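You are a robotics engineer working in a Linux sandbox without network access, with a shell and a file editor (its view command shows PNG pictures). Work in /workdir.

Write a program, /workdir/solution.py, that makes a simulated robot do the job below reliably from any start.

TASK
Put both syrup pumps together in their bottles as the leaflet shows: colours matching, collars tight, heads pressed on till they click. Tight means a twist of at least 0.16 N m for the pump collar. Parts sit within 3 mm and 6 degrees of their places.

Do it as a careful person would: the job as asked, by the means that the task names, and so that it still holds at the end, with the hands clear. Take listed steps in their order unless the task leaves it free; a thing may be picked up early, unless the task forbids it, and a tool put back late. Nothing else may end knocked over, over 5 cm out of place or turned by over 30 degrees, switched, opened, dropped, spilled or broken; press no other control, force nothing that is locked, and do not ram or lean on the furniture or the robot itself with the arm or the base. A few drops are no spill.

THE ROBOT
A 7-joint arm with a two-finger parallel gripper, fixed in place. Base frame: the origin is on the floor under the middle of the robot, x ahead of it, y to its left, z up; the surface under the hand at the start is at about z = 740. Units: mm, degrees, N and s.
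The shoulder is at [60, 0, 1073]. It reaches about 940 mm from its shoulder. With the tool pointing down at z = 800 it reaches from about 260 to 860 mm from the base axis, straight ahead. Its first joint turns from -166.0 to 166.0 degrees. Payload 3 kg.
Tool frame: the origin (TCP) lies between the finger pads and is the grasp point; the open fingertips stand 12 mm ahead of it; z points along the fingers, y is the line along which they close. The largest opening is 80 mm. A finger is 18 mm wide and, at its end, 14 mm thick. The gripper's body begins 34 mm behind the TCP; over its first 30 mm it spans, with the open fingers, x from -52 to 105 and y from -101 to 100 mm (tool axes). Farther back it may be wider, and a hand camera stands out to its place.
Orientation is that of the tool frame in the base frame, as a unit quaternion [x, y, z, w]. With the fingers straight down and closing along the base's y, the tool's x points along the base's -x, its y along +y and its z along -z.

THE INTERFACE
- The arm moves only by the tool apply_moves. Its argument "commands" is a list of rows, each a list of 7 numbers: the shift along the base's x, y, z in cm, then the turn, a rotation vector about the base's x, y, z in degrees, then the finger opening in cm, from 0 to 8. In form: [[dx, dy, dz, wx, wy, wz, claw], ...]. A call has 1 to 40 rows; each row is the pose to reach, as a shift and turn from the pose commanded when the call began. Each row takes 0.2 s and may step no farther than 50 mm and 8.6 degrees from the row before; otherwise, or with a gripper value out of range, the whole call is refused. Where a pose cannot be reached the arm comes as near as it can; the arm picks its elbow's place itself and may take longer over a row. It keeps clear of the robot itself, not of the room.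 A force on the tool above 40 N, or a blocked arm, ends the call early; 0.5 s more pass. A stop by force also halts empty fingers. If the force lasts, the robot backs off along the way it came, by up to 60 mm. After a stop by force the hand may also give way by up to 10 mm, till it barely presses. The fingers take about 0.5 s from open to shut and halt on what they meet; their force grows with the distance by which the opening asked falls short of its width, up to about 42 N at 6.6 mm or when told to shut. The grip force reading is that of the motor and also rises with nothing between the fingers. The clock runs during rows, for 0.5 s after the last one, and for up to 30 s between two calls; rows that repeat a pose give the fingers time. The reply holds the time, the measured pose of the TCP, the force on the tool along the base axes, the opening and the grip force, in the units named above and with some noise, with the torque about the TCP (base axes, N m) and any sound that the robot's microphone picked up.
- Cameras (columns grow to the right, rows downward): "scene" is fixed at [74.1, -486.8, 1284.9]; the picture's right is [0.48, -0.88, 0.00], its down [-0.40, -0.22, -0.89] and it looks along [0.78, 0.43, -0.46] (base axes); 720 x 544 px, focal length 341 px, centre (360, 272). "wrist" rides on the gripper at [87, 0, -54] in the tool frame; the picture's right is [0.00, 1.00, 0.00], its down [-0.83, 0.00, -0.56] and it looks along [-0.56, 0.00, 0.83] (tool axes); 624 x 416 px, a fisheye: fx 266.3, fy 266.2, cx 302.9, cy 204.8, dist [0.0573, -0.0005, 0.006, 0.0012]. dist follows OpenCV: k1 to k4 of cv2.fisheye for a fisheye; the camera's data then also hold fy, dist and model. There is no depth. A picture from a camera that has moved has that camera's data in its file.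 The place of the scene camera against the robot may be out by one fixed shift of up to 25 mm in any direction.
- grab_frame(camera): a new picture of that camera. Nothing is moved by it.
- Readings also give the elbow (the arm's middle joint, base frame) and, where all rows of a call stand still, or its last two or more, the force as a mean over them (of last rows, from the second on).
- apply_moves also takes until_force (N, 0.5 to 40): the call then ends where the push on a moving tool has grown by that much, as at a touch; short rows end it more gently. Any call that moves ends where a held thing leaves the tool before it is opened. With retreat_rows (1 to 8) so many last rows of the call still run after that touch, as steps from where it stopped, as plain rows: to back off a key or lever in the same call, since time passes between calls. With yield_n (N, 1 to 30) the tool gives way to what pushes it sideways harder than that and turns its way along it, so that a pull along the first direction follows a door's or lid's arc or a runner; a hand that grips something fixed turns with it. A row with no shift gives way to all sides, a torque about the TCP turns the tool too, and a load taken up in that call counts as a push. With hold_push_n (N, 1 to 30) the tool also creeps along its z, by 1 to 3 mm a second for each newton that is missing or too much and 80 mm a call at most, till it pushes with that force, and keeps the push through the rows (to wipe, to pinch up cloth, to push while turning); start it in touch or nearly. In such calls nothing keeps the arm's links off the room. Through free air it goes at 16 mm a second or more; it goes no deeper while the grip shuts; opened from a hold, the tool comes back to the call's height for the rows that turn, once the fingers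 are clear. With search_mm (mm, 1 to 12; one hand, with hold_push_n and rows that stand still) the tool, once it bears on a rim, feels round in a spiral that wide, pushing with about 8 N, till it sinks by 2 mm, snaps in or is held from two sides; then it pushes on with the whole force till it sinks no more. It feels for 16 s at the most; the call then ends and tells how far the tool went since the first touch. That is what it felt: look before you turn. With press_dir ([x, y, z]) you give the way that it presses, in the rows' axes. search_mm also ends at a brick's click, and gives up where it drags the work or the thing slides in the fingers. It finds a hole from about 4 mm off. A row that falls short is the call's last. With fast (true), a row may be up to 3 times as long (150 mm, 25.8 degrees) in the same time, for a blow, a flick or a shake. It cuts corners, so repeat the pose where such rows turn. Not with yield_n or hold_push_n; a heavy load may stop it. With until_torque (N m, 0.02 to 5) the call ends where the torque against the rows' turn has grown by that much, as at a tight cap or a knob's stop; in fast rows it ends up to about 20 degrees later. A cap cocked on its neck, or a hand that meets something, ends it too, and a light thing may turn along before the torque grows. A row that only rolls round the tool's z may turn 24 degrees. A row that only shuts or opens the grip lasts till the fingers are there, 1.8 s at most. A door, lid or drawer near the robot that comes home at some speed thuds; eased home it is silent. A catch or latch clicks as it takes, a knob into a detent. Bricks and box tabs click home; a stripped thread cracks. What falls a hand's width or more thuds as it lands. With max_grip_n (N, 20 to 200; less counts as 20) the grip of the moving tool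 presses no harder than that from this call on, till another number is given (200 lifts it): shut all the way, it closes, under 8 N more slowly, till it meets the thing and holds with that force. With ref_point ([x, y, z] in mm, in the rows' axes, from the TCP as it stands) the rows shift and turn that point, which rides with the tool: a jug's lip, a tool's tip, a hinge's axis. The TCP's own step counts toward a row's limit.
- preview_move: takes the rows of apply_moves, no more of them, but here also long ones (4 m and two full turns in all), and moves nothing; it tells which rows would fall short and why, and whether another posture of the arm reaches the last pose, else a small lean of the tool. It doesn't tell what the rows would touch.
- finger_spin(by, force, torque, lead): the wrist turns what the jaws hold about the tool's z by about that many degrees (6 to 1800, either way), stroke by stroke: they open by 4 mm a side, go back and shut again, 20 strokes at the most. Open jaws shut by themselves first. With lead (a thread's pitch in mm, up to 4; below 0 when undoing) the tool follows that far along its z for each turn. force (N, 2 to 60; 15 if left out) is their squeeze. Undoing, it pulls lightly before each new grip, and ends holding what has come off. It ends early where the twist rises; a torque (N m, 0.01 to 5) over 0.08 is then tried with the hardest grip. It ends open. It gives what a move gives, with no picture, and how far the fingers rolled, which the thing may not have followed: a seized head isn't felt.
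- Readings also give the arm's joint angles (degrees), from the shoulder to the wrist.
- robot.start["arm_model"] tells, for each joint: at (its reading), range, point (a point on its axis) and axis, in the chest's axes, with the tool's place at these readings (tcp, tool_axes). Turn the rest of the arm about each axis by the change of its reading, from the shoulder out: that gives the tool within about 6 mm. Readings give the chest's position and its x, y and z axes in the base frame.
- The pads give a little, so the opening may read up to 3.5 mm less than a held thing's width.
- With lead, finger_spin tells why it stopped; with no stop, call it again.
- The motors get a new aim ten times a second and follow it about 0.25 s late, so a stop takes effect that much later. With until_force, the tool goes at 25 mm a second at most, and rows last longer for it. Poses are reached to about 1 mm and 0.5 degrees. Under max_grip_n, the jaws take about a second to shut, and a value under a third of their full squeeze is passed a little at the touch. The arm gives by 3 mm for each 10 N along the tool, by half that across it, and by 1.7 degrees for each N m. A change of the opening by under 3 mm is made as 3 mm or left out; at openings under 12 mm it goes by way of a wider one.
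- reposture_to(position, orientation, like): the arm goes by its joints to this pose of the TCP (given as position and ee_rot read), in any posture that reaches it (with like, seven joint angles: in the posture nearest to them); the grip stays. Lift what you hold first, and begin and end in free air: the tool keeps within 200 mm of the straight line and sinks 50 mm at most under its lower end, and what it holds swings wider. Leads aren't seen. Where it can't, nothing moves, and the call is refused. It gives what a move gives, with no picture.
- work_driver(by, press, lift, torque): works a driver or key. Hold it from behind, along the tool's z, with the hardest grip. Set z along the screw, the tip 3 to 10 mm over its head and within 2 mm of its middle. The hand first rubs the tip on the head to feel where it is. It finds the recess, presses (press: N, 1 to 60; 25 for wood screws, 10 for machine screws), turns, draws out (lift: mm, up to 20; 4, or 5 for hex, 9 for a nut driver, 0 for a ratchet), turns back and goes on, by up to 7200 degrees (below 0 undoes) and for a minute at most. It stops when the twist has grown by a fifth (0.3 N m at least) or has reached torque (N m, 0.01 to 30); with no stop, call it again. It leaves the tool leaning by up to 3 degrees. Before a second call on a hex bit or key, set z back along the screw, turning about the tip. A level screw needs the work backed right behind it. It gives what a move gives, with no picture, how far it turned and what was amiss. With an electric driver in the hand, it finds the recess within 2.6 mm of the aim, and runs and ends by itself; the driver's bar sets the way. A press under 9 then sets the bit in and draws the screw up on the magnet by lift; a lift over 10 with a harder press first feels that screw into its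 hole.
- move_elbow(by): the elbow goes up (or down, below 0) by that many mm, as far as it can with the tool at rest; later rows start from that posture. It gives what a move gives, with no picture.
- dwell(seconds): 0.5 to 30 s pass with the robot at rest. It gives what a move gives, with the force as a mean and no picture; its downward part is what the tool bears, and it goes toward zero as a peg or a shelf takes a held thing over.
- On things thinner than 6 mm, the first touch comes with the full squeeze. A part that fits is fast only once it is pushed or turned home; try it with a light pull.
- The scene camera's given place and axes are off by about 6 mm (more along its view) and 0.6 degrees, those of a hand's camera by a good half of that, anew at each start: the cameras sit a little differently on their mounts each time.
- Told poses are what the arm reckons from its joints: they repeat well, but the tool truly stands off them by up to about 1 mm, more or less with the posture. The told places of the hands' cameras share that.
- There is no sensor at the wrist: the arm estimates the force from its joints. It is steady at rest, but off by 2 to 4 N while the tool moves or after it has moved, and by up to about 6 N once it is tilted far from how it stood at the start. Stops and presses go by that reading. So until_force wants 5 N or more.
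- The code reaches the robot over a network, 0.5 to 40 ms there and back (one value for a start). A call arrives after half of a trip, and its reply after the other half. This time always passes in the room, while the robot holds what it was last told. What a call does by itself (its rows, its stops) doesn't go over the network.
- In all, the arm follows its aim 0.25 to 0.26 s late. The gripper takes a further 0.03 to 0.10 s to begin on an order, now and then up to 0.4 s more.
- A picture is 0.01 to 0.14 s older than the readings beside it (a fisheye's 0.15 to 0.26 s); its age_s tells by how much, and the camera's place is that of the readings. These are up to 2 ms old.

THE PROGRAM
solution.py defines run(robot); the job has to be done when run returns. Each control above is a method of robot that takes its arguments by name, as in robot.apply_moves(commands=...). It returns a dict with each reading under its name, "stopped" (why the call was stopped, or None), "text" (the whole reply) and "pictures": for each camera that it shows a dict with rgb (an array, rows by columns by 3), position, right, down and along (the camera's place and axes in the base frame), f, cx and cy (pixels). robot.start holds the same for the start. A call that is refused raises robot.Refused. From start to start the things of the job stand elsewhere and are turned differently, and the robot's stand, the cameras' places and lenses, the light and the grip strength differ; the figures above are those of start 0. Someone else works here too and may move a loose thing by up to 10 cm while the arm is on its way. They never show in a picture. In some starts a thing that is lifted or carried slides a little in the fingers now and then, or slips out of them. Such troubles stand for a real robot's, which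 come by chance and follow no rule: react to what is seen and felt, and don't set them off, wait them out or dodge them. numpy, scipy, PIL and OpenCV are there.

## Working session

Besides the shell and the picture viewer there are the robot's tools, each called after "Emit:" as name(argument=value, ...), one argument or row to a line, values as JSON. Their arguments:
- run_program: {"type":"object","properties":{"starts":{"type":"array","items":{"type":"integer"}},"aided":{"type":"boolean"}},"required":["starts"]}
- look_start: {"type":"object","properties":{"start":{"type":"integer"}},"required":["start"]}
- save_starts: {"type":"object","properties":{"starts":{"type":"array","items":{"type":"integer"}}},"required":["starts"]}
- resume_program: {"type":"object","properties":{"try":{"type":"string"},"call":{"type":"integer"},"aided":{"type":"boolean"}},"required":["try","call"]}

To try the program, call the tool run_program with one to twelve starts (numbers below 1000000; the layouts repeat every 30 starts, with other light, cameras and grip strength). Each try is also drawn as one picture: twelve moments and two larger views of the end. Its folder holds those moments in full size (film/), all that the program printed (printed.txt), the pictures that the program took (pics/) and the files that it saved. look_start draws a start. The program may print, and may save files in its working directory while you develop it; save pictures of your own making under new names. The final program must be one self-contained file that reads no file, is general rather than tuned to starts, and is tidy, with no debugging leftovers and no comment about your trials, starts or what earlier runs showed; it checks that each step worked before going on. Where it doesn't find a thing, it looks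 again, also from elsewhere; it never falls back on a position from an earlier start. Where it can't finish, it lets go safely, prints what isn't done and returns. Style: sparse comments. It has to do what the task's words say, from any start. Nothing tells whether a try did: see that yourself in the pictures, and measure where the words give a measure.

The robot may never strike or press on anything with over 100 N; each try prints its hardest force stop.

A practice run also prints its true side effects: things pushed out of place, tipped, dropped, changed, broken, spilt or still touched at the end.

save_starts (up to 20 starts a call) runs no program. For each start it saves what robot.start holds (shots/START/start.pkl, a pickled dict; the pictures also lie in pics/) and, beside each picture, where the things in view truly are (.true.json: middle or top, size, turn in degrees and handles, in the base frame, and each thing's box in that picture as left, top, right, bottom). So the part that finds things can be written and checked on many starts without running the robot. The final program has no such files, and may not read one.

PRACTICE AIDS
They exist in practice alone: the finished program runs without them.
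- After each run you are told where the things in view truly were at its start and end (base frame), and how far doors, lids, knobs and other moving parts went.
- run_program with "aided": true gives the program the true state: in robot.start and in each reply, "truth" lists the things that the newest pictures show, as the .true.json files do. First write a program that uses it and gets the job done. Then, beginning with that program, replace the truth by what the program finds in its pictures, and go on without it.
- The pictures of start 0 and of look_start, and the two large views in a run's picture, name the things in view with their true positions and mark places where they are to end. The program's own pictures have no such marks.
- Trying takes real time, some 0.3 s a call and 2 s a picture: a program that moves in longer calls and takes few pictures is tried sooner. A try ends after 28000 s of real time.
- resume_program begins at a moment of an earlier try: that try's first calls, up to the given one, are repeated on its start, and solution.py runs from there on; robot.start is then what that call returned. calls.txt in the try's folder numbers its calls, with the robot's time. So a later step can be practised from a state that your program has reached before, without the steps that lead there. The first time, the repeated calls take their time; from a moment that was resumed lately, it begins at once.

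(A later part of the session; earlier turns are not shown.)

View /workdir/v.jpg

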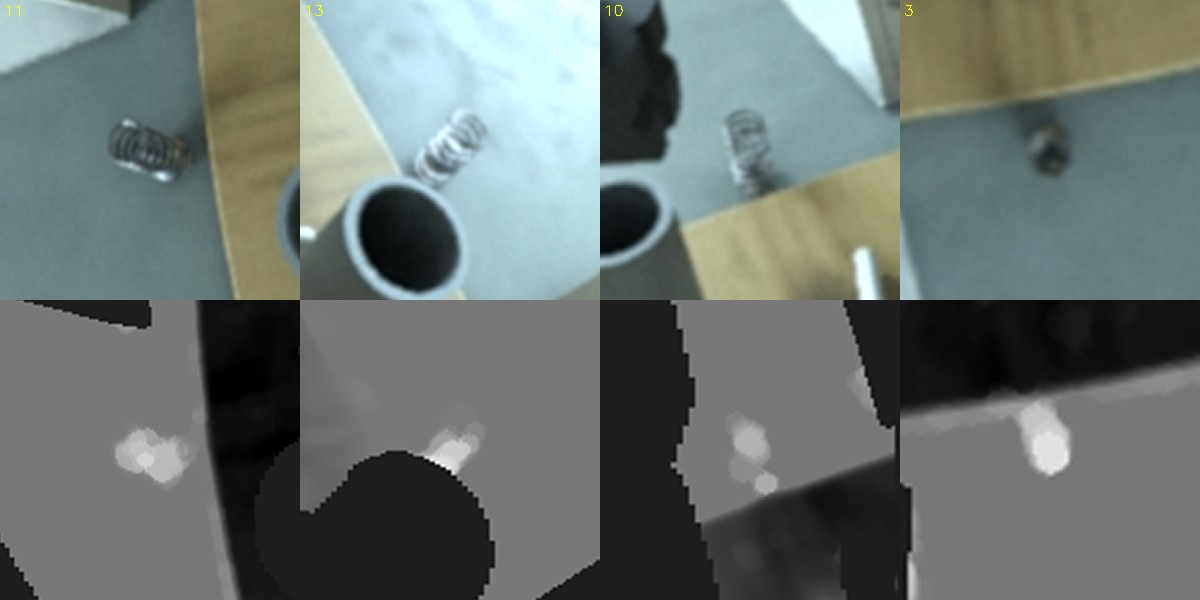

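```bash
cd /workdir; wc -l dev/*.py; cat dev/a_base.py dev/b_things.py
```

```text
    90 dev/a_base.py
   153 dev/b_things.py
   325 dev/c_arm.py
    47 dev/col1.py
   215 dev/d_view.py
   247 dev/d_wfind.py
     8 dev/e1.py
    33 dev/e2.py
    10 dev/e3.py
   205 dev/e_plan.py
     5 dev/ed.py
   476 dev/f_job.py
    15 dev/ft.py
    27 dev/g1.py
     8 dev/g2.py
    61 dev/g3.py
    61 dev/g3b.py
    16 dev/g4.py
     7 dev/g5.py
    17 dev/g6.py
    32 dev/g7.py
    20 dev/hand.py
    16 dev/lay.py
     8 dev/lay2.py
    16 dev/lay3.py
    35 dev/lib0.py
    45 dev/m1.py
    48 dev/m2.py
    54 dev/m3.py
    73 dev/meas.py
    13 dev/meas1.py
    19 dev/meas2.py
    16 dev/meas3.py
     9 dev/mkroom.py
    34 dev/off.py
     9 dev/sh.py
     7 dev/sh2.py
    10 dev/show.py
    17 dev/t1.py
    26 dev/t2.py
    26 dev/t3.py
    17 dev/t4.py
    37 dev/t5.py
     7 dev/t6.py
     9 dev/t_kin.py
     7 dev/t_plan.py
    34 dev/z_log.py
  2670 total
"""Assembles two syrup pumps: barrels, springs, plungers, collars, heads."""
import contextlib
import itertools
import time

import cv2
import numpy as np
from scipy import ndimage
from scipy.spatial import KDTree
from scipy.spatial.transform import Rotation

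TABLE, BOARD, TRAY, NECK = 740.0, 749.0, 744.0, 866.0
UP = np.array([0.0, 0.0, 1.0])
DOWN = np.diag([-1.0, 1.0, -1.0])
CAMERA = np.array([86.6, 0.0, -53.6])


class Trouble(Exception):
    """A step did not work out."""


class Unreachable(Trouble):
    """The arm has no way there."""


class Moved(Trouble):
    """The large things are not where they were seen."""


class Dropped(Trouble):
    """A part has left the fingers."""


class Lost(Trouble):
    """Looking again has not helped."""


def norm(v):
    return np.linalg.norm(v, axis=-1)


def unit(v):
    return v / (norm(v)[..., None] + 1e-12)


def turn(vector):
    return Rotation.from_rotvec(vector, degrees=True).as_matrix()


def turn_of(matrix):
    return Rotation.from_matrix(matrix).as_rotvec(degrees=True)


def turn_onto(a, b):
    return turn(angle_between(a, b) * unit(np.cross(a, b)))


def about_x(angle):
    return turn(np.multiply.outer(angle, [1.0, 0.0, 0.0]))


def about_y(angle):
    return turn(np.multiply.outer(angle, [0.0, 1.0, 0.0]))


def about_z(angle):
    return turn(np.multiply.outer(angle, UP))


def heading(v):
    return np.degrees(np.arctan2(v[..., 1], v[..., 0]))


def level(angle):
    a = np.radians(angle)
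    return np.stack([np.cos(a), np.sin(a), 0 * a], -1)


def angle_between(a, b):
    return np.degrees(np.arccos(np.clip((unit(a) * unit(b)).sum(-1), -1, 1)))


def wrap(angle):
    return (angle + 180) % 360 - 180


def grid(*axes):
    return [a.ravel() for a in np.meshgrid(*axes, indexing="ij")]


# ---------------------------------------------------------------- things

class Shape:
    """A stack of cylinders (radius, bottom, top); sides and rims (radius, height) show as edges."""

    def __init__(self, sides, rims, fill=(), spout=None):
        self.sides, self.rims, self.spout = sides, rims, spout
        self.solid = np.array([*sides, *fill], float)
        self.radius, self.low, self.high = self.solid[:, 0].max(), self.solid[:, 1].min(), self.solid[:, 2].max()
        step = 4 if self.radius < 25 else 9
        rings = [(r, h) for r, a, b in self.solid for h in np.linspace(a, b, int((b - a) / step) + 2)]
        rings += [(r, self.high) for r in np.arange(1, self.solid[self.solid[:, 2].argmax(), 0], step)]
        self.skin = np.vstack([r * level(np.linspace(0, 360, int(6.3 * r / step) + 2)[1:]) + h * UP for r, h in rings])
        if spout is not None:
            self.skin = np.vstack([self.skin] + [spout + d for d in SPOUT_RADIUS * np.vstack([np.eye(3), -np.eye(3)])])

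    def blocks(self, eye, points, margin, beyond=1.0):
        """Which sight lines meet the shape; they end at the points, or that many times as far."""
        radius, low, high = self.solid.T
        (x, y, z), (dx, dy, dz) = (np.moveaxis(v[..., None], -2, 0) for v in (eye, points - eye + 1e-9))
        a, b = (low - margin - z) / dz, (high + margin - z) / dz
        first, last = np.maximum(np.minimum(a, b), 0), np.minimum(np.maximum(a, b), beyond)
        t = np.clip(-(x * dx + y * dy) / (dx * dx + dy * dy), first, last)
        hit = ((first < last) & (np.hypot(x + t * dx, y + t * dy) < radius + margin)).any(-1)
        if self.spout is not None:
            sight, beads = (points - eye)[..., None, :], self.spout - eye[..., None, :]
            t = np.minimum((sight * beads).sum(-1) / (sight * sight).sum(-1), beyond)
            hit |= (norm(beads - t[..., None] * sight) < SPOUT_RADIUS + margin).any(-1)
        return hit

    def contour(self, eyes, step):
        """Per eye: edge points, their normals, which of them show, and which lie on the outline."""
        eyes = eyes[:, None]
        r, h, sign = np.array([(r, h, sign) for r, low, high in self.sides for sign in (-1, 1)
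                               for h in np.linspace(low + 1, high - 1, int((high - low) / step) + 1)]).T
        cosine = r / np.maximum(norm(eyes[..., :2]), 1e-6)
        normals = [level(heading(eyes) + sign * np.degrees(np.arccos(np.minimum(cosine, 1))))]
        points = [r[:, None] * normals[0] + h[:, None] * UP]
        for r, h in self.rims:
            a = np.linspace(0, 360, int(6.3 * r / step) + 3)[1:]
            points.append(r * level(a) + h * UP + 0 * eyes)
            normals.append(unit(np.cross(level(a + 90), points[-1] - eyes)))
        for sign in (-1, 1) if self.spout is not None else ():
            normals.append(sign * unit(np.cross(np.gradient(self.spout, axis=0), self.spout - eyes)))
            points.append(self.spout + SPOUT_RADIUS * normals[-1])
        points, normals = np.hstack(points), np.hstack(normals)
        ahead, behind = (self.blocks(eyes, points + side * normals, 0, 9) for side in (0.9, -0.9))
        shown = ~self.blocks(eyes, points, -0.25)
        shown[:, :cosine.shape[1]] &= cosine < 1
        return points, np.where(ahead[..., None], -normals, normals), shown, shown & (ahead != behind)


SPOUT_RADIUS = 4.0
SPOUT = np.array([(x, 0, np.interp(x, (34, 44), (17, 13))) for x in np.arange(19, 44.1, 2.5)])
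SHAPES = {
    "barrel": Shape([(3.5, -108, -54), (11.8, -45, 0), (11.8, 3, 14)],
                    [(3.5, -108), (16, 0), (16, 3), (11.8, 14), (9.3, 14)], [(16, 0, 3), (7.5, -51, -45)]),
    "spring": Shape([(7.7, 0, 30)], [(7.7, 0), (7.7, 30)]),
    "plunger": Shape([(8.2, 0, 14), (5.5, 14, 49.5)], [(8.2, 0), (8.2, 14), (5.5, 49.5)]),
    "collar": Shape([(21.5, 0, 33)], [(21.5, 0), (21.5, 33), (6.2, 33)]),
    "head": Shape([(13, 0, 13), (17, 13, 24)], [(13, 0), (17, 13), (17, 24)], spout=SPOUT),
    "bottle": Shape([(44.3, -112, -48), (17, -21, 0)], [(17, 0), (13, 0)],
                    [(44.3, -122, -112), (40, -48, -36), (30, -36, -27)]),
    "tube": Shape([(15.5, 0, 75)], [(15.5, 0), (15.5, 75), (12, 75)]),
    "cup": Shape([(11.5, 0, 12)], [(11.5, 0), (11.5, 12), (8.3, 12)]),
    "socket": Shape([(11.8, 0, 17)], [(11.8, 0), (11.8, 17), (8.7, 17)]),
}


class Thing:
    """A part with its pose; its z is its axis, and a head's spout points along its x."""

    def __init__(self, kind, pos, rot=None, colour=None):
        self.kind, self.colour, self.shape = kind, colour, SHAPES[kind]
        self.pos = np.array(pos, float)
        self.rot = np.eye(3) if rot is None else np.array(rot, float)

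    def __str__(self):
        return f"{self.colour} {self.kind}" if self.colour else self.kind

    @property
    def axis(self):
        return self.rot[:, 2]

    @property
    def middle(self):
        return self.at((self.shape.low + self.shape.high) / 2)

    def at(self, height):
        return self.pos + np.multiply.outer(height, self.axis)

    def moved(self, pos=None, rot=None):
        return Thing(self.kind, self.pos if pos is None else pos, self.rot if rot is None else rot, self.colour)

    def carried(self, shift, rot, pivot=0.0):
        """The thing turned about a pivot and then shifted."""
        return self.moved(rot @ (self.pos - pivot) + pivot + shift, rot @ self.rot)

    def flipped(self):
        return self.carried(0, turn(180 * self.rot[:, 0]), self.middle)

    def skin(self):
        return self.shape.skin @ self.rot.T + self.pos

    def blocks(self, eye, points, margin, beyond=1.0):
        return self.shape.blocks((eye - self.pos) @ self.rot, (points - self.pos) @ self.rot, margin, beyond)


class Slab:
    """A flat rectangle on the table."""

    def __init__(self, centre, yaw, size, top):
        self.centre, self.yaw, self.top = np.array([centre[0], centre[1], 0.0]), yaw, top
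        self.half = np.array(size) / 2

    def outside(self, points):
        return (np.abs(((points - self.centre) @ about_z(self.yaw))[..., :2]) - self.half).max(-1)

    def at(self, x, y, z):
        return np.stack(np.broadcast_arrays(x, y, z), -1) @ about_z(self.yaw).T + self.centre

    def rim(self, step):
        corners = self.half * [(1, 1), (-1, 1), (-1, -1), (1, -1), (1, 1)]
        x, y = np.concatenate([np.linspace(a, b, int(norm(b - a) / step) + 1)
                               for a, b in zip(corners, corners[1:])]).T
        return self.at(x, y, self.top)


def holders(board):
    """The tubes and sockets that are fixed on the drying board."""
    return [Thing(kind, board.at(x, y, BOARD)) for kind, x in (("tube", 80), ("cup", -5), ("socket", -90))
            for y in (-50, 50)]


def bottles_at(centre, yaw):
    """The two bottles of the stand; the yaw leads from the red to the green one."""
    return [Thing("bottle", np.array([*centre[:2], NECK]) + side * level(yaw), about_z(yaw - 90), colour)
            for side, colour in ((-62, "red"), (62, "green"))]


def stand_pose(bottles):
    return (bottles[0].pos + bottles[1].pos)[:2] / 2, heading(bottles[1].pos - bottles[0].pos)


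def leaflet_skin(slab):
    """Points on the easel; the slab's x points the way that the leaflet faces."""
    t, y = grid(np.linspace(0, 1, 28), np.linspace(-214, 214, 36))
    face = slab.at(100 - 158 * t, y, TABLE + 270 * t)
    x, y, z = grid(np.linspace(-100, 100, 12), [-214, -110, 0, 110, 214], np.linspace(0, 270, 16))
    under = z < (100 - x) * 270 / 158
    return np.concatenate([face, slab.at(x[under], y[under], TABLE + z[under])])
```

```bash
cd /workdir; cat dev/f_job.py
```

```text
# ---------------------------------------------------------------- job

STEPS = list(itertools.product(("barrel", "spring", "plunger", "collar", "head"), ("red", "green")))
TWIST = 0.25
SURE, LIKELY = 1.35, 1.12
WANTED = [("head", "red"), ("head", "green"), ("collar", None), ("barrel", None), ("plunger", "red"),
          ("plunger", "green"), ("spring", None)]


class Scout:
    """Looks about and keeps the room up to date."""

    def __init__(self, arm):
        self.arm, self.room, self.shoulder = arm, arm.room, arm.kin.shoulder * [1, 1, 0]
        self.mount, self.gains = np.zeros(6), np.ones(3)

    def look(self):
        arm = self.arm
        time.sleep(0.15)
        reply = arm.robot.grab_frame(camera="wrist")
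        view = View(reply["pictures"]["wrist"], arm.pos, arm.rot, arm.width, self.mount, self.gains)
        log_view(view, reply)
        return view

    def look_from(self, pos, rot, cost):
        """A list with the picture from the best of some tool poses, empty if none of them can be reached."""
        arm = self.arm
        cost = cost + posture_cost(self.room, pos, rot, arm.q)
        for i in np.argsort(cost)[:min(120, np.isfinite(cost).sum())]:
            pose = pos[i][None], rot[i][None], max(arm.width, arm.opening)
            if self.room.hand_gap(*pose, held=arm.held) > 15 and self.room.height(*pose, arm.held) > 35:
                try:
                    arm.travel(pos[i], rot[i])
                except Unreachable:
                    continue
                return [self.look()]
        return []

    def look_down(self, radius, azimuth):
        """A picture from high over the table."""
        pull, sink = grid([0, 40, 80], [0, 30])
        rot = np.tile(about_z(azimuth) @ about_y(15) @ DOWN, (len(pull), 1, 1))
        eye = self.shoulder + (radius + np.sign(400 - radius) * pull)[:, None] * level(azimuth)
        eye[:, 2] = 1225 - radius / 10 - sink
        return self.look_from(eye - rot @ CAMERA, rot, (pull + sink) / 20)

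    def look_round(self, centre, heights):
        """Pictures to all sides from over a place."""
        out, views = (np.array([*centre[:2], 0]) - self.shoulder), []
        swings = np.array([-95.0, -10, 75, 160])
        for swing, height in zip(swings if self.arm.q[6] > -35 else swings[::-1], heights):
            pull, rise = grid([0, 50, 100, 160, 230], [0, 40, 80, 130])
            pos = self.shoulder + out - pull[:, None] * unit(out) + (height + rise)[:, None] * UP
            rot = np.tile(about_z(heading(out) + swing) @ DOWN, (len(pos), 1, 1))
            views += self.look_from(pos, rot, (pull + rise) / 30)
        return views

    def look_at(self, part, earlier=()):
        """A close picture of a part, from another side than the earlier ones."""
        azimuth, dip, aside, distance = grid(np.arange(0, 360, 20.0), (45.0, 55, 65, 75), (0, -12), (140, 180))
        sight = level(azimuth) * np.cos(np.radians(dip))[:, None] - np.sin(np.radians(dip))[:, None] * UP
        eyes = part.middle - (distance + 25 * (part.kind == "barrel"))[:, None] * sight
        rot = about_z(azimuth) @ about_y(dip + aside - 56) @ DOWN
        cost = 6 * hidden_share(part, eyes, self.room.besides(part)) + np.abs(dip - 50) / 15 - aside / 30 + distance / 30
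        for view in earlier:
            cost += 3 * np.cos(np.radians(azimuth - heading(part.middle - view.eye))) ** 2
        return self.look_from(eyes - rot @ CAMERA, rot, cost)

    def overview(self):
        """Finds the stand, the tray, the board and the leaflet."""
        room, views, bottles = self.room, [], None
        side = 1 if self.arm.q[0] > 0 else -1
        for radius, azimuths in ((250, (35, 0, -35)), (480, (-60, -20, 20, 60))):
            for azimuth in azimuths:
                views += self.look_down(radius, side * azimuth)
            if not room.stacks and views:
                pixels = np.concatenate([view.rgb[view.clear()] for view in views]) + 5.0
                self.gains[:] = np.median(pixels[:, 1:2] / pixels, 0)
            bottles = views and find_stand(views, self.shoulder + [450, 0, 0], 750)
            if bottles:
                break
        else:
            raise Lost("the bottles are not to be seen")
        centre = stand_pose(bottles)[0]
        for offsets in ((-30, 0, 30), (55, 15, -15, -55)):
            for offset in offsets:
                views += self.look_down(540, heading(centre - self.shoulder[:2]) + side * offset)
            if not room.stacks:
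                bottles = calibrate(views, bottles)
            tray, board = find_slab(views, "blue", TRAY, centre), find_slab(views, "wood", BOARD, centre)
            board = board and fit_board(nearest_views(views, board.at(0, 0, BOARD), 3), board)
            leaflet = board and find_leaflet(views, board, centre)
            if tray and leaflet:
                room.tray, room.leaflet = tray, leaflet
                room.set_board(board)
                room.set_stand(fit_stand(views, bottles, 4))
                return views
        raise Lost("the tray, the board or the leaflet is not to be seen")

    def survey(self):
        room, first = self.room, not self.room.stacks
        room.loose = []
        for _ in range(2):
            views = self.overview()
            near = self.look_round(stand_pose(room.bottles)[0], (920, 960, 920, 960))
            both = near + nearest_views(views, room.bottles[0].pos, 3)
            bottles = calibrate(both, room.bottles) if first else fit_stand(both, room.bottles, 3)
            log("mount", self.mount * 10, support(bottles, near))
            if len(near) > 2 and support(bottles, near)[0] > (0.5 if first else 0.3):
                break
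        else:
            raise Lost("the bottles do not show clearly")
        room.set_stand(bottles)
        for view in views:
            view.maps.clear()
        views = views[-3:] + near + self.look_round(room.board.centre, [900] * 4)
        room.set_board(fit_board(views[-4:], room.board, (0,)) or room.board)
        self.take_stock(views)
        log_room(self)

    def missing(self, kind, colour):
        return (1 if colour else 2) - sum(t.kind == kind and t.colour == colour for t in self.room.things)

    def expected(self, kind, colour):
        slab = self.room.tray if kind in ("collar", "head") else self.room.board
        return self.room.last_seen.get((kind, colour), slab.centre)

    def take_stock(self, views, wanted=WANTED, centre=None, half=320):
        """Looks in the pictures for the parts that are missing."""
        for kind, colour in wanted:
            middle, tried = self.expected(kind, colour) if centre is None else centre, []
            while self.missing(kind, colour) > 0:
                if not self.find(Hunt(self.room, views, kind, colour), middle, half, tried):
                    break

    def find(self, hunt, centre, half, tried):
        """Notes one more part if it can; what is doubtful gets a closer look."""
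        doubtful = []
        for place in hunt.places(centre, half)[:6]:
            if all(norm(p - place) > 20 for p in tried):
                mark, part = hunt.judge(place)
                if self.note(mark, part, SURE):
                    return True
                if mark > 0.6:
                    doubtful.append((mark, place, part))
        for _, place, part in sorted(doubtful, key=lambda f: -f[0]):
            if len(tried) < 3 and all(norm(p - place) > 20 for p in tried):
                tried.append(place)
                if self.note(*self.study(part)):
                    return True
        return False

    def note(self, mark, part, least=LIKELY):
        if mark > least:
            log("found", part, part.middle, part.axis * 10, "%.2f" % mark, truth_of(part))
            self.room.loose.append(part)
        return mark > least

    def study(self, part):
        """A mark for the part and its pose, from two close pictures."""
        self.room.loose.append(part)
        try:
            views = self.look_at(part)
            views += self.look_at(part, views)
        finally:
            self.room.loose.remove(part)
        return Hunt(self.room, views, part.kind, part.colour).judge(part.at(SPOTS[part.kind][1]))

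    def parts(self, kind, colour):
        """The loose parts of a kind; if none is known, it is looked for near and far."""
        room = self.room
        around = [self.expected(kind, colour), None, room.board.centre, room.tray.centre, room.plate.centre]
        around += [room.board.at(x, y, 0.0) for x in (-160, 160) for y in (-160, 160)]
        for centre in around:
            found = [t for t in room.loose if t.kind == kind and t.colour == colour]
            if found:
                return found
            if centre is None:
                self.take_stock(self.overview(), [(kind, colour)], half=700)
            else:
                self.take_stock(self.look_round(centre, [910] * 4), [(kind, colour)], centre)
        raise Lost(f"the {Thing(kind, UP, None, colour)} is not to be found")


class Job:
    def __init__(self, robot):
        self.room = Room(robot.start)
        self.robot, self.arm = robot, Arm(robot, self.room)
        self.scout = Scout(self.arm)
        self.source = None

    def choose(self, kind, colour):
        """The best grasp on a part for this bottle; a part that lies badly is first laid elsewhere."""
        room, bottle = self.room, self.room.stacks[colour][0]
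        for _ in range(3):
            parts = self.scout.parts(kind, colour if kind in ("plunger", "head") else None)
            for skip in ((), list(room.loose)):
                options = list(filter(None, (best_grasp(room, part, bottle, self.arm.q, skip) for part in parts)))
                if options:
                    return min(options, key=lambda grasp: grasp.cost)
                move = next(filter(None, (best_move(room, part, bottle, self.arm.q, skip) for part in parts)), None)
                if move:
                    log("  MOVE", move[0].pos, move[0].width, move[1].pos)
                    self.take(move[0])
                    self.lift()
                    self.lay_down(move[1])
                    break
            else:
                break
        raise Lost(f"there is no way to take the {kind}")

    def take(self, grasp):
        """Closes the fingers on a part, after a last look at it."""
        arm, room, part = self.arm, self.room, grasp.part
        arm.opening = grasp.opening
        arm.travel(grasp.pos - RUN_IN * grasp.rot[:, 2], grasp.rot)
        view, others = self.scout.look(), room.besides(part)
        spin = 4 * (part.kind == "head" or abs(part.axis[2]) < 0.7)
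        seen = adjust(part, [view], (2.5, 2.5, 0.3), (0.3, 0.3, spin), others, reaches=(5, 3, 2, 1.5, 1))
        share, shown = support([seen], [view], others)
        log("  before grasp", seen.middle - part.middle, turn_of(seen.rot @ part.rot.T), "%.2f %.2f" % (share, shown), truth_of(seen))
        if (shown > 0.25 and share < 0.3) or norm(seen.middle - part.middle) > 5:
            room.forget(part)
            raise Trouble(f"the {part} is no longer where it was")
        swing, height = about_z(turn_of(seen.rot @ part.rot.T)[2]), (grasp.pos - part.pos) @ part.axis
        pos, rot = grasp.pos + (seen.at(height) - part.at(height)) * [1, 1, 0], swing @ grasp.rot
        room.forget(part)
        arm.line(pos - 32 * rot[:, 2], rot)
        if arm.line(pos, rot, step=3, until_force=9) and norm(arm.pos - pos) > 2.5:
            raise Trouble(f"the fingers met something beside the {part}")
        held = gripped(seen, arm.pos, arm.rot)
        arm.fingers(0)
        log("  held", held.pos, held.axis * 10, arm.width)
        if abs(arm.width + 1.2 - grasp.width) > 2:
            raise Trouble(f"the fingers missed the {part}")
        arm.held, arm.grip = held, arm.width
        self.source = Grasp(held.carried(pos, rot), pos, rot, grasp.width, grasp.opening)

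    def lift(self):
        if self.arm.shift(70 * UP, step=25):
            self.arm.rows([self.arm.aim] * 2)
            raise Trouble(f"the {self.arm.held} did not come up freely")

    def let_go(self, opening):
        arm = self.arm
        if arm.reply["stopped"] and arm.force[2] > 4:
            arm.shift(0.6 * UP)
        arm.held = None
        arm.fingers(opening)
        arm.shift(-RUN_IN * arm.rot[:, 2], step=20)

    def lay_down(self, end):
        """Puts the part in the fingers on the table and looks how it has come to rest."""
        arm = self.arm
        arm.travel(end.pos + 45 * UP, end.rot)
        arm.line(end.pos + 14 * UP, step=5, until_force=8)
        arm.line(end.pos, step=2, until_force=7)
        self.let_go(end.opening)
        self.room.forget(end.part)
        self.scout.note(*self.scout.study(end.part))

    def see_held(self, view, doubt):
        """Measures how the part sits in the fingers; it may have slid."""
        part = self.arm.held.carried(view.pos, view.rot)
        spring, spin = part.kind == "spring", 0.3 + 4 * (part.kind == "head")

        def measure(guess, slack):
            seen = adjust(guess, [view], (slack, 0.2, slack), (0.3, slack, spin), axes=view.rot, pivot=view.pos,
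                          reaches=(5, 3, 2, 1.5, 1))
            return support([seen], [view])[0] + (coils(view, seen) / 2 if spring else 0), seen

        share, seen = measure(part, 1.0)
        log("  in hand", (seen.pos - part.pos) @ view.rot, turn_of(view.rot.T @ seen.rot @ part.rot.T @ view.rot), "%.2f" % share, truth_of(seen), 'nominal', truth_of(part))
        log_held(part)
        if doubt or (not spring and (share < 0.75 or norm(seen.middle - part.middle) > 1.5)):
            share += 0.06
            for x, z, lean in itertools.product((0, -6, 6), (0, 6, 12, -6), (0, -10, 10)):
                guess = part.carried(view.rot @ [x, 0, z], turn(lean * view.rot[:, 1]), view.pos)
                share, seen = max((share, seen), measure(guess, 4.0), key=lambda f: f[0])
            log("  SLID?", (seen.pos - part.pos) @ view.rot, turn_of(view.rot.T @ seen.rot @ part.rot.T @ view.rot), "%.2f" % share, truth_of(seen))
        self.arm.held = in_tool(seen, view.pos, view.rot)
        return seen

    def see_stack(self, view, colour, held):
        """Measures where the bottle stands, close up."""
        room, stack = self.room, self.room.stacks[colour]
        shown = [t for t in stack if t.kind in ("bottle", "barrel", "collar")]
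        others = [t for t in room.besides(*shown) if t.kind != "spring"] + [held]
        seen = fit([view], lambda x: [t.carried([*x, 0], np.eye(3)) for t in shown], (1.5, 1.5), others, (4, 2.5, 1.5, 1))
        share, visible = support(seen, [view], others)
        log("  stack", seen[0].pos - stack[0].pos, "%.2f %.2f" % (share, visible))
        if visible > 0.15 and share < 0.3:
            raise Moved("the bottles are no longer where they were")
        return seen[0].pos if visible > 0.15 else stack[0].pos

    def tool_for(self, spot, height, bottle):
        """The tool pose that holds the part upright over a spot, a head with its spout the right way."""
        held, rot = self.arm.held, self.arm.aim[1]
        rot = turn(np.degrees(np.cross(rot @ held.axis, UP))) @ rot
        if held.kind == "head":
            rot = about_z(heading(bottle.rot[:, 0]) - heading(rot @ held.rot[:, 0])) @ rot
        return np.array([*spot[:2], height]) - rot @ held.pos, rot

    def held_height(self):
        return (self.arm.pos + self.arm.rot @ self.arm.held.pos)[2]

    def lower(self, spot, bottle):
        """Lowers the part into its place by feel; tells whether it went in."""
        arm, (home, catch, _, low) = self.arm, PLACES[self.arm.held.kind]
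        heights = np.arange(home - (7.0 if arm.held.kind == "plunger" else 1.0), low)
        pos, rot = self.tool_for(spot, 0, bottle)
        gaps = self.room.hand_gap(pos + np.outer(heights, UP), np.tile(rot, (len(heights), 1, 1)), wide_open(arm.held))
        deepest = min(low - 2, heights[gaps < 2.5].max(initial=heights[0] - 1) + 1)
        arm.line(pos + self.held_height() * UP, rot)
        for height, step in ((925 if arm.held.kind == "barrel" else catch + 5, 5), (deepest, 2)):
            if height < self.held_height() and arm.line(pos + height * UP, rot, step=step, until_force=7):
                break
        log("  lowered to", self.held_height(), arm.force, arm.width)
        if arm.held.kind == "plunger" and self.held_height() < home - 5:
            self.room.stacks[bottle.colour].pop()
            arm.shift(45 * UP, step=15)
            raise Trouble("there is no spring under the plunger")
        if self.held_height() >= low:
            arm.rows([arm.aim] * 5, hold_push_n=8, search_mm=5, press_dir=[0, 0, -1])
            log("  SEARCH", self.held_height(), arm.pos - pos, arm.reply["stopped"])
        return self.held_height() < low

    def insert(self, colour):
        """Brings the part in the fingers to where it may be let go, screwed or pressed."""
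        arm, bottle, high = self.arm, self.room.stacks[colour][0], PLACES[self.arm.held.kind][2]
        rots, costs = placings(self.room, arm.held, bottle, arm.q)
        if not np.isfinite(costs.min()):
            raise Trouble(f"the {arm.held} cannot be brought over the bottle")
        rot = rots[costs.argmin()]
        arm.travel(np.array([*bottle.pos[:2], high]) - rot @ arm.held.pos, rot)
        for attempt in range(3):
            view = self.scout.look()
            spot = self.see_stack(view, colour, self.see_held(view, attempt > 0))
            if self.held_height() < high - 4:
                arm.shift((high - self.held_height()) * UP)
            if self.lower(spot, bottle):
                return
            arm.shift((high - self.held_height()) * UP, step=10)
        raise Trouble(f"the {arm.held} does not go in")

    def spin(self, by, **options):
        arm = self.arm
        stopped = arm.read(self.robot.finger_spin(by=by, force=20, lead=3 * float(np.sign(by)), **options))
        arm.opening = arm.width
        log("  spin", stopped, arm.pos, arm.width, arm.reply["clock"])
        return "torque asked" in (stopped or "")

    def press(self):
        arm, clicked = self.arm, False
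        for _ in range(10):
            arm.rows([(arm.aim[0] - 1.5 * k * UP, arm.aim[1]) for k in (1, 2, 2)], pressing=True)
            clicked = "snap" in arm.reply["text"] or "click" in arm.reply["text"]
            if clicked or arm.force[2] > 30 or arm.reply["stopped"]:
                break
        log("  pressed", self.held_height(), arm.force, clicked)
        arm.rows([(arm.pos + 0.3 * UP, arm.aim[1])] * 2)
        return clicked

    def seat(self):
        """Screws or presses the part if it needs that, and lets go; tells whether it is fast."""
        arm, part, fast = self.arm, self.arm.held, True
        if part.kind == "collar":
            fast = angle_between(arm.rot[:, 2], -UP) < 2.5 and norm(part.pos[:2]) < 2.5 and \
                any(self.spin(360, torque=TWIST) for _ in range(5))
        if part.kind == "head":
            fast = self.press()
        self.let_go(wide_open(part))
        return fast

    def inspect(self, home, colour):
        """Where a part sits on its bottle, if it is to be seen there; a spring has to be out of sight."""
        view, others = self.scout.look(), [t for t in self.room.things if t.kind != "spring"]
        if home.kind == "spring":
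            log("  inspect spring %.3f" % clutter(view, self.room.stacks[colour][1]), truth_of(home))
            return home if clutter(view, self.room.stacks[colour][1]) < 0.125 else None
        turns = {"plunger": (3, 3, 0), "head": (1, 1, 6)}.get(home.kind, (0.5, 0.5, 0))
        guesses = [home.moved(home.at(rise)) for rise in (0, 6, 12, 19, 26, 34, 42)]
        share, seen = likeliest(guesses, [view], (0.5, 0.5, 3), turns, others, pivot=home.pos)
        log("  inspect", home, seen.pos - home.pos, turn_of(seen.rot @ home.rot.T), "%.2f" % share, truth_of(seen))
        return seen if share > 0.42 else None

    def fit(self, kind, colour):
        arm, room = self.arm, self.room
        self.take(self.choose(kind, colour))
        bottle = room.stacks[colour][0]
        home = Thing(kind, [*bottle.pos[:2], PLACES[kind][0]], bottle.rot, arm.held.colour)
        self.lift()
        try:
            self.insert(colour)
            fast = self.seat()
        except Dropped:
            if norm((arm.pos - bottle.pos)[:2]) > 50:
                raise
            fast = False
            self.let_go(wide_open(home))
        for _ in range(4):
            seen = self.inspect(home, colour)
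            if seen and kind == "spring" and not fast:
                self.scout.take_stock(self.scout.look_round(bottle.pos, [960] * 4), [(kind, None)], bottle.pos)
                seen = seen if self.scout.missing(kind, None) else None
            if seen is None:
                room.forget(home)
                raise Trouble(f"the {home} is not on its bottle")
            askew = kind == "head" and abs(turn_of(seen.rot @ home.rot.T)[2]) > 4
            if abs(seen.pos - home.pos)[2] < 2.2 and not askew and (fast or kind not in ("collar", "head")):
                room.stacks[colour].append(home)
                return
            log("  MEND")
            fast = self.mend(seen, bottle, fast)
        raise Lost(f"the {home} does not sit right")

    def mend(self, part, bottle, tight):
        """Takes a part that does not sit right once more and seats it again."""
        grasp = best_grasp(self.room, part, bottle, self.arm.q)
        if grasp is None:
            raise Lost(f"the {part} cannot be set right")
        self.room.loose.append(part)
        self.take(grasp)
        if part.kind == "collar" and tight:
            self.spin(-500)
        elif part.kind != "collar":
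            self.lower(bottle.pos, bottle)
        return self.seat()

    def recover(self):
        """Frees the hand: a part that it still holds goes back to where it came from."""
        arm = self.arm
        with contextlib.suppress(Dropped):
            if arm.held is not None:
                self.lay_down(self.source)
                return
        arm.fingers(min(80, max(arm.width, arm.opening) + 8))
        arm.shift(-RUN_IN * arm.rot[:, 2] if self.room.gap(arm.q[None], arm.opening)[0] < 15 else 5 * UP, step=15)

    def left(self):
        """The steps that are still to do."""
        return [(kind, colour) for kind, colour in STEPS
                if not any(t.kind == kind for t in self.room.stacks.get(colour, ()))]

    def work(self):
        self.arm.line([*self.arm.pos[:2], max(self.arm.pos[2], 1130)])
        self.scout.survey()
        failed = []
        while self.left():
            step = self.left()[0]
            log("##", *step, self.arm.reply["clock"], "call", CALLS[0])
            try:
                self.fit(*step)
            except Trouble as trouble:
                log("TROUBLE", trouble)
                failed.append(step)
                if isinstance(trouble, Lost) or failed.count(step) > 5:
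                    raise
                self.recover()
                if isinstance(trouble, Moved):
                    self.scout.survey()


def run(robot):
    job = Job(robot)
    try:
        job.work()
    except (Trouble, robot.Refused) as trouble:
        left = ", ".join(f"{kind} ({colour} bottle)" for kind, colour in job.left())
        print(f"Stopped because {trouble}. Not done: {left}.")
        with contextlib.suppress(Trouble, robot.Refused):
            job.recover()
    with contextlib.suppress(Trouble, robot.Refused):
        job.arm.shift(50 * UP)
```

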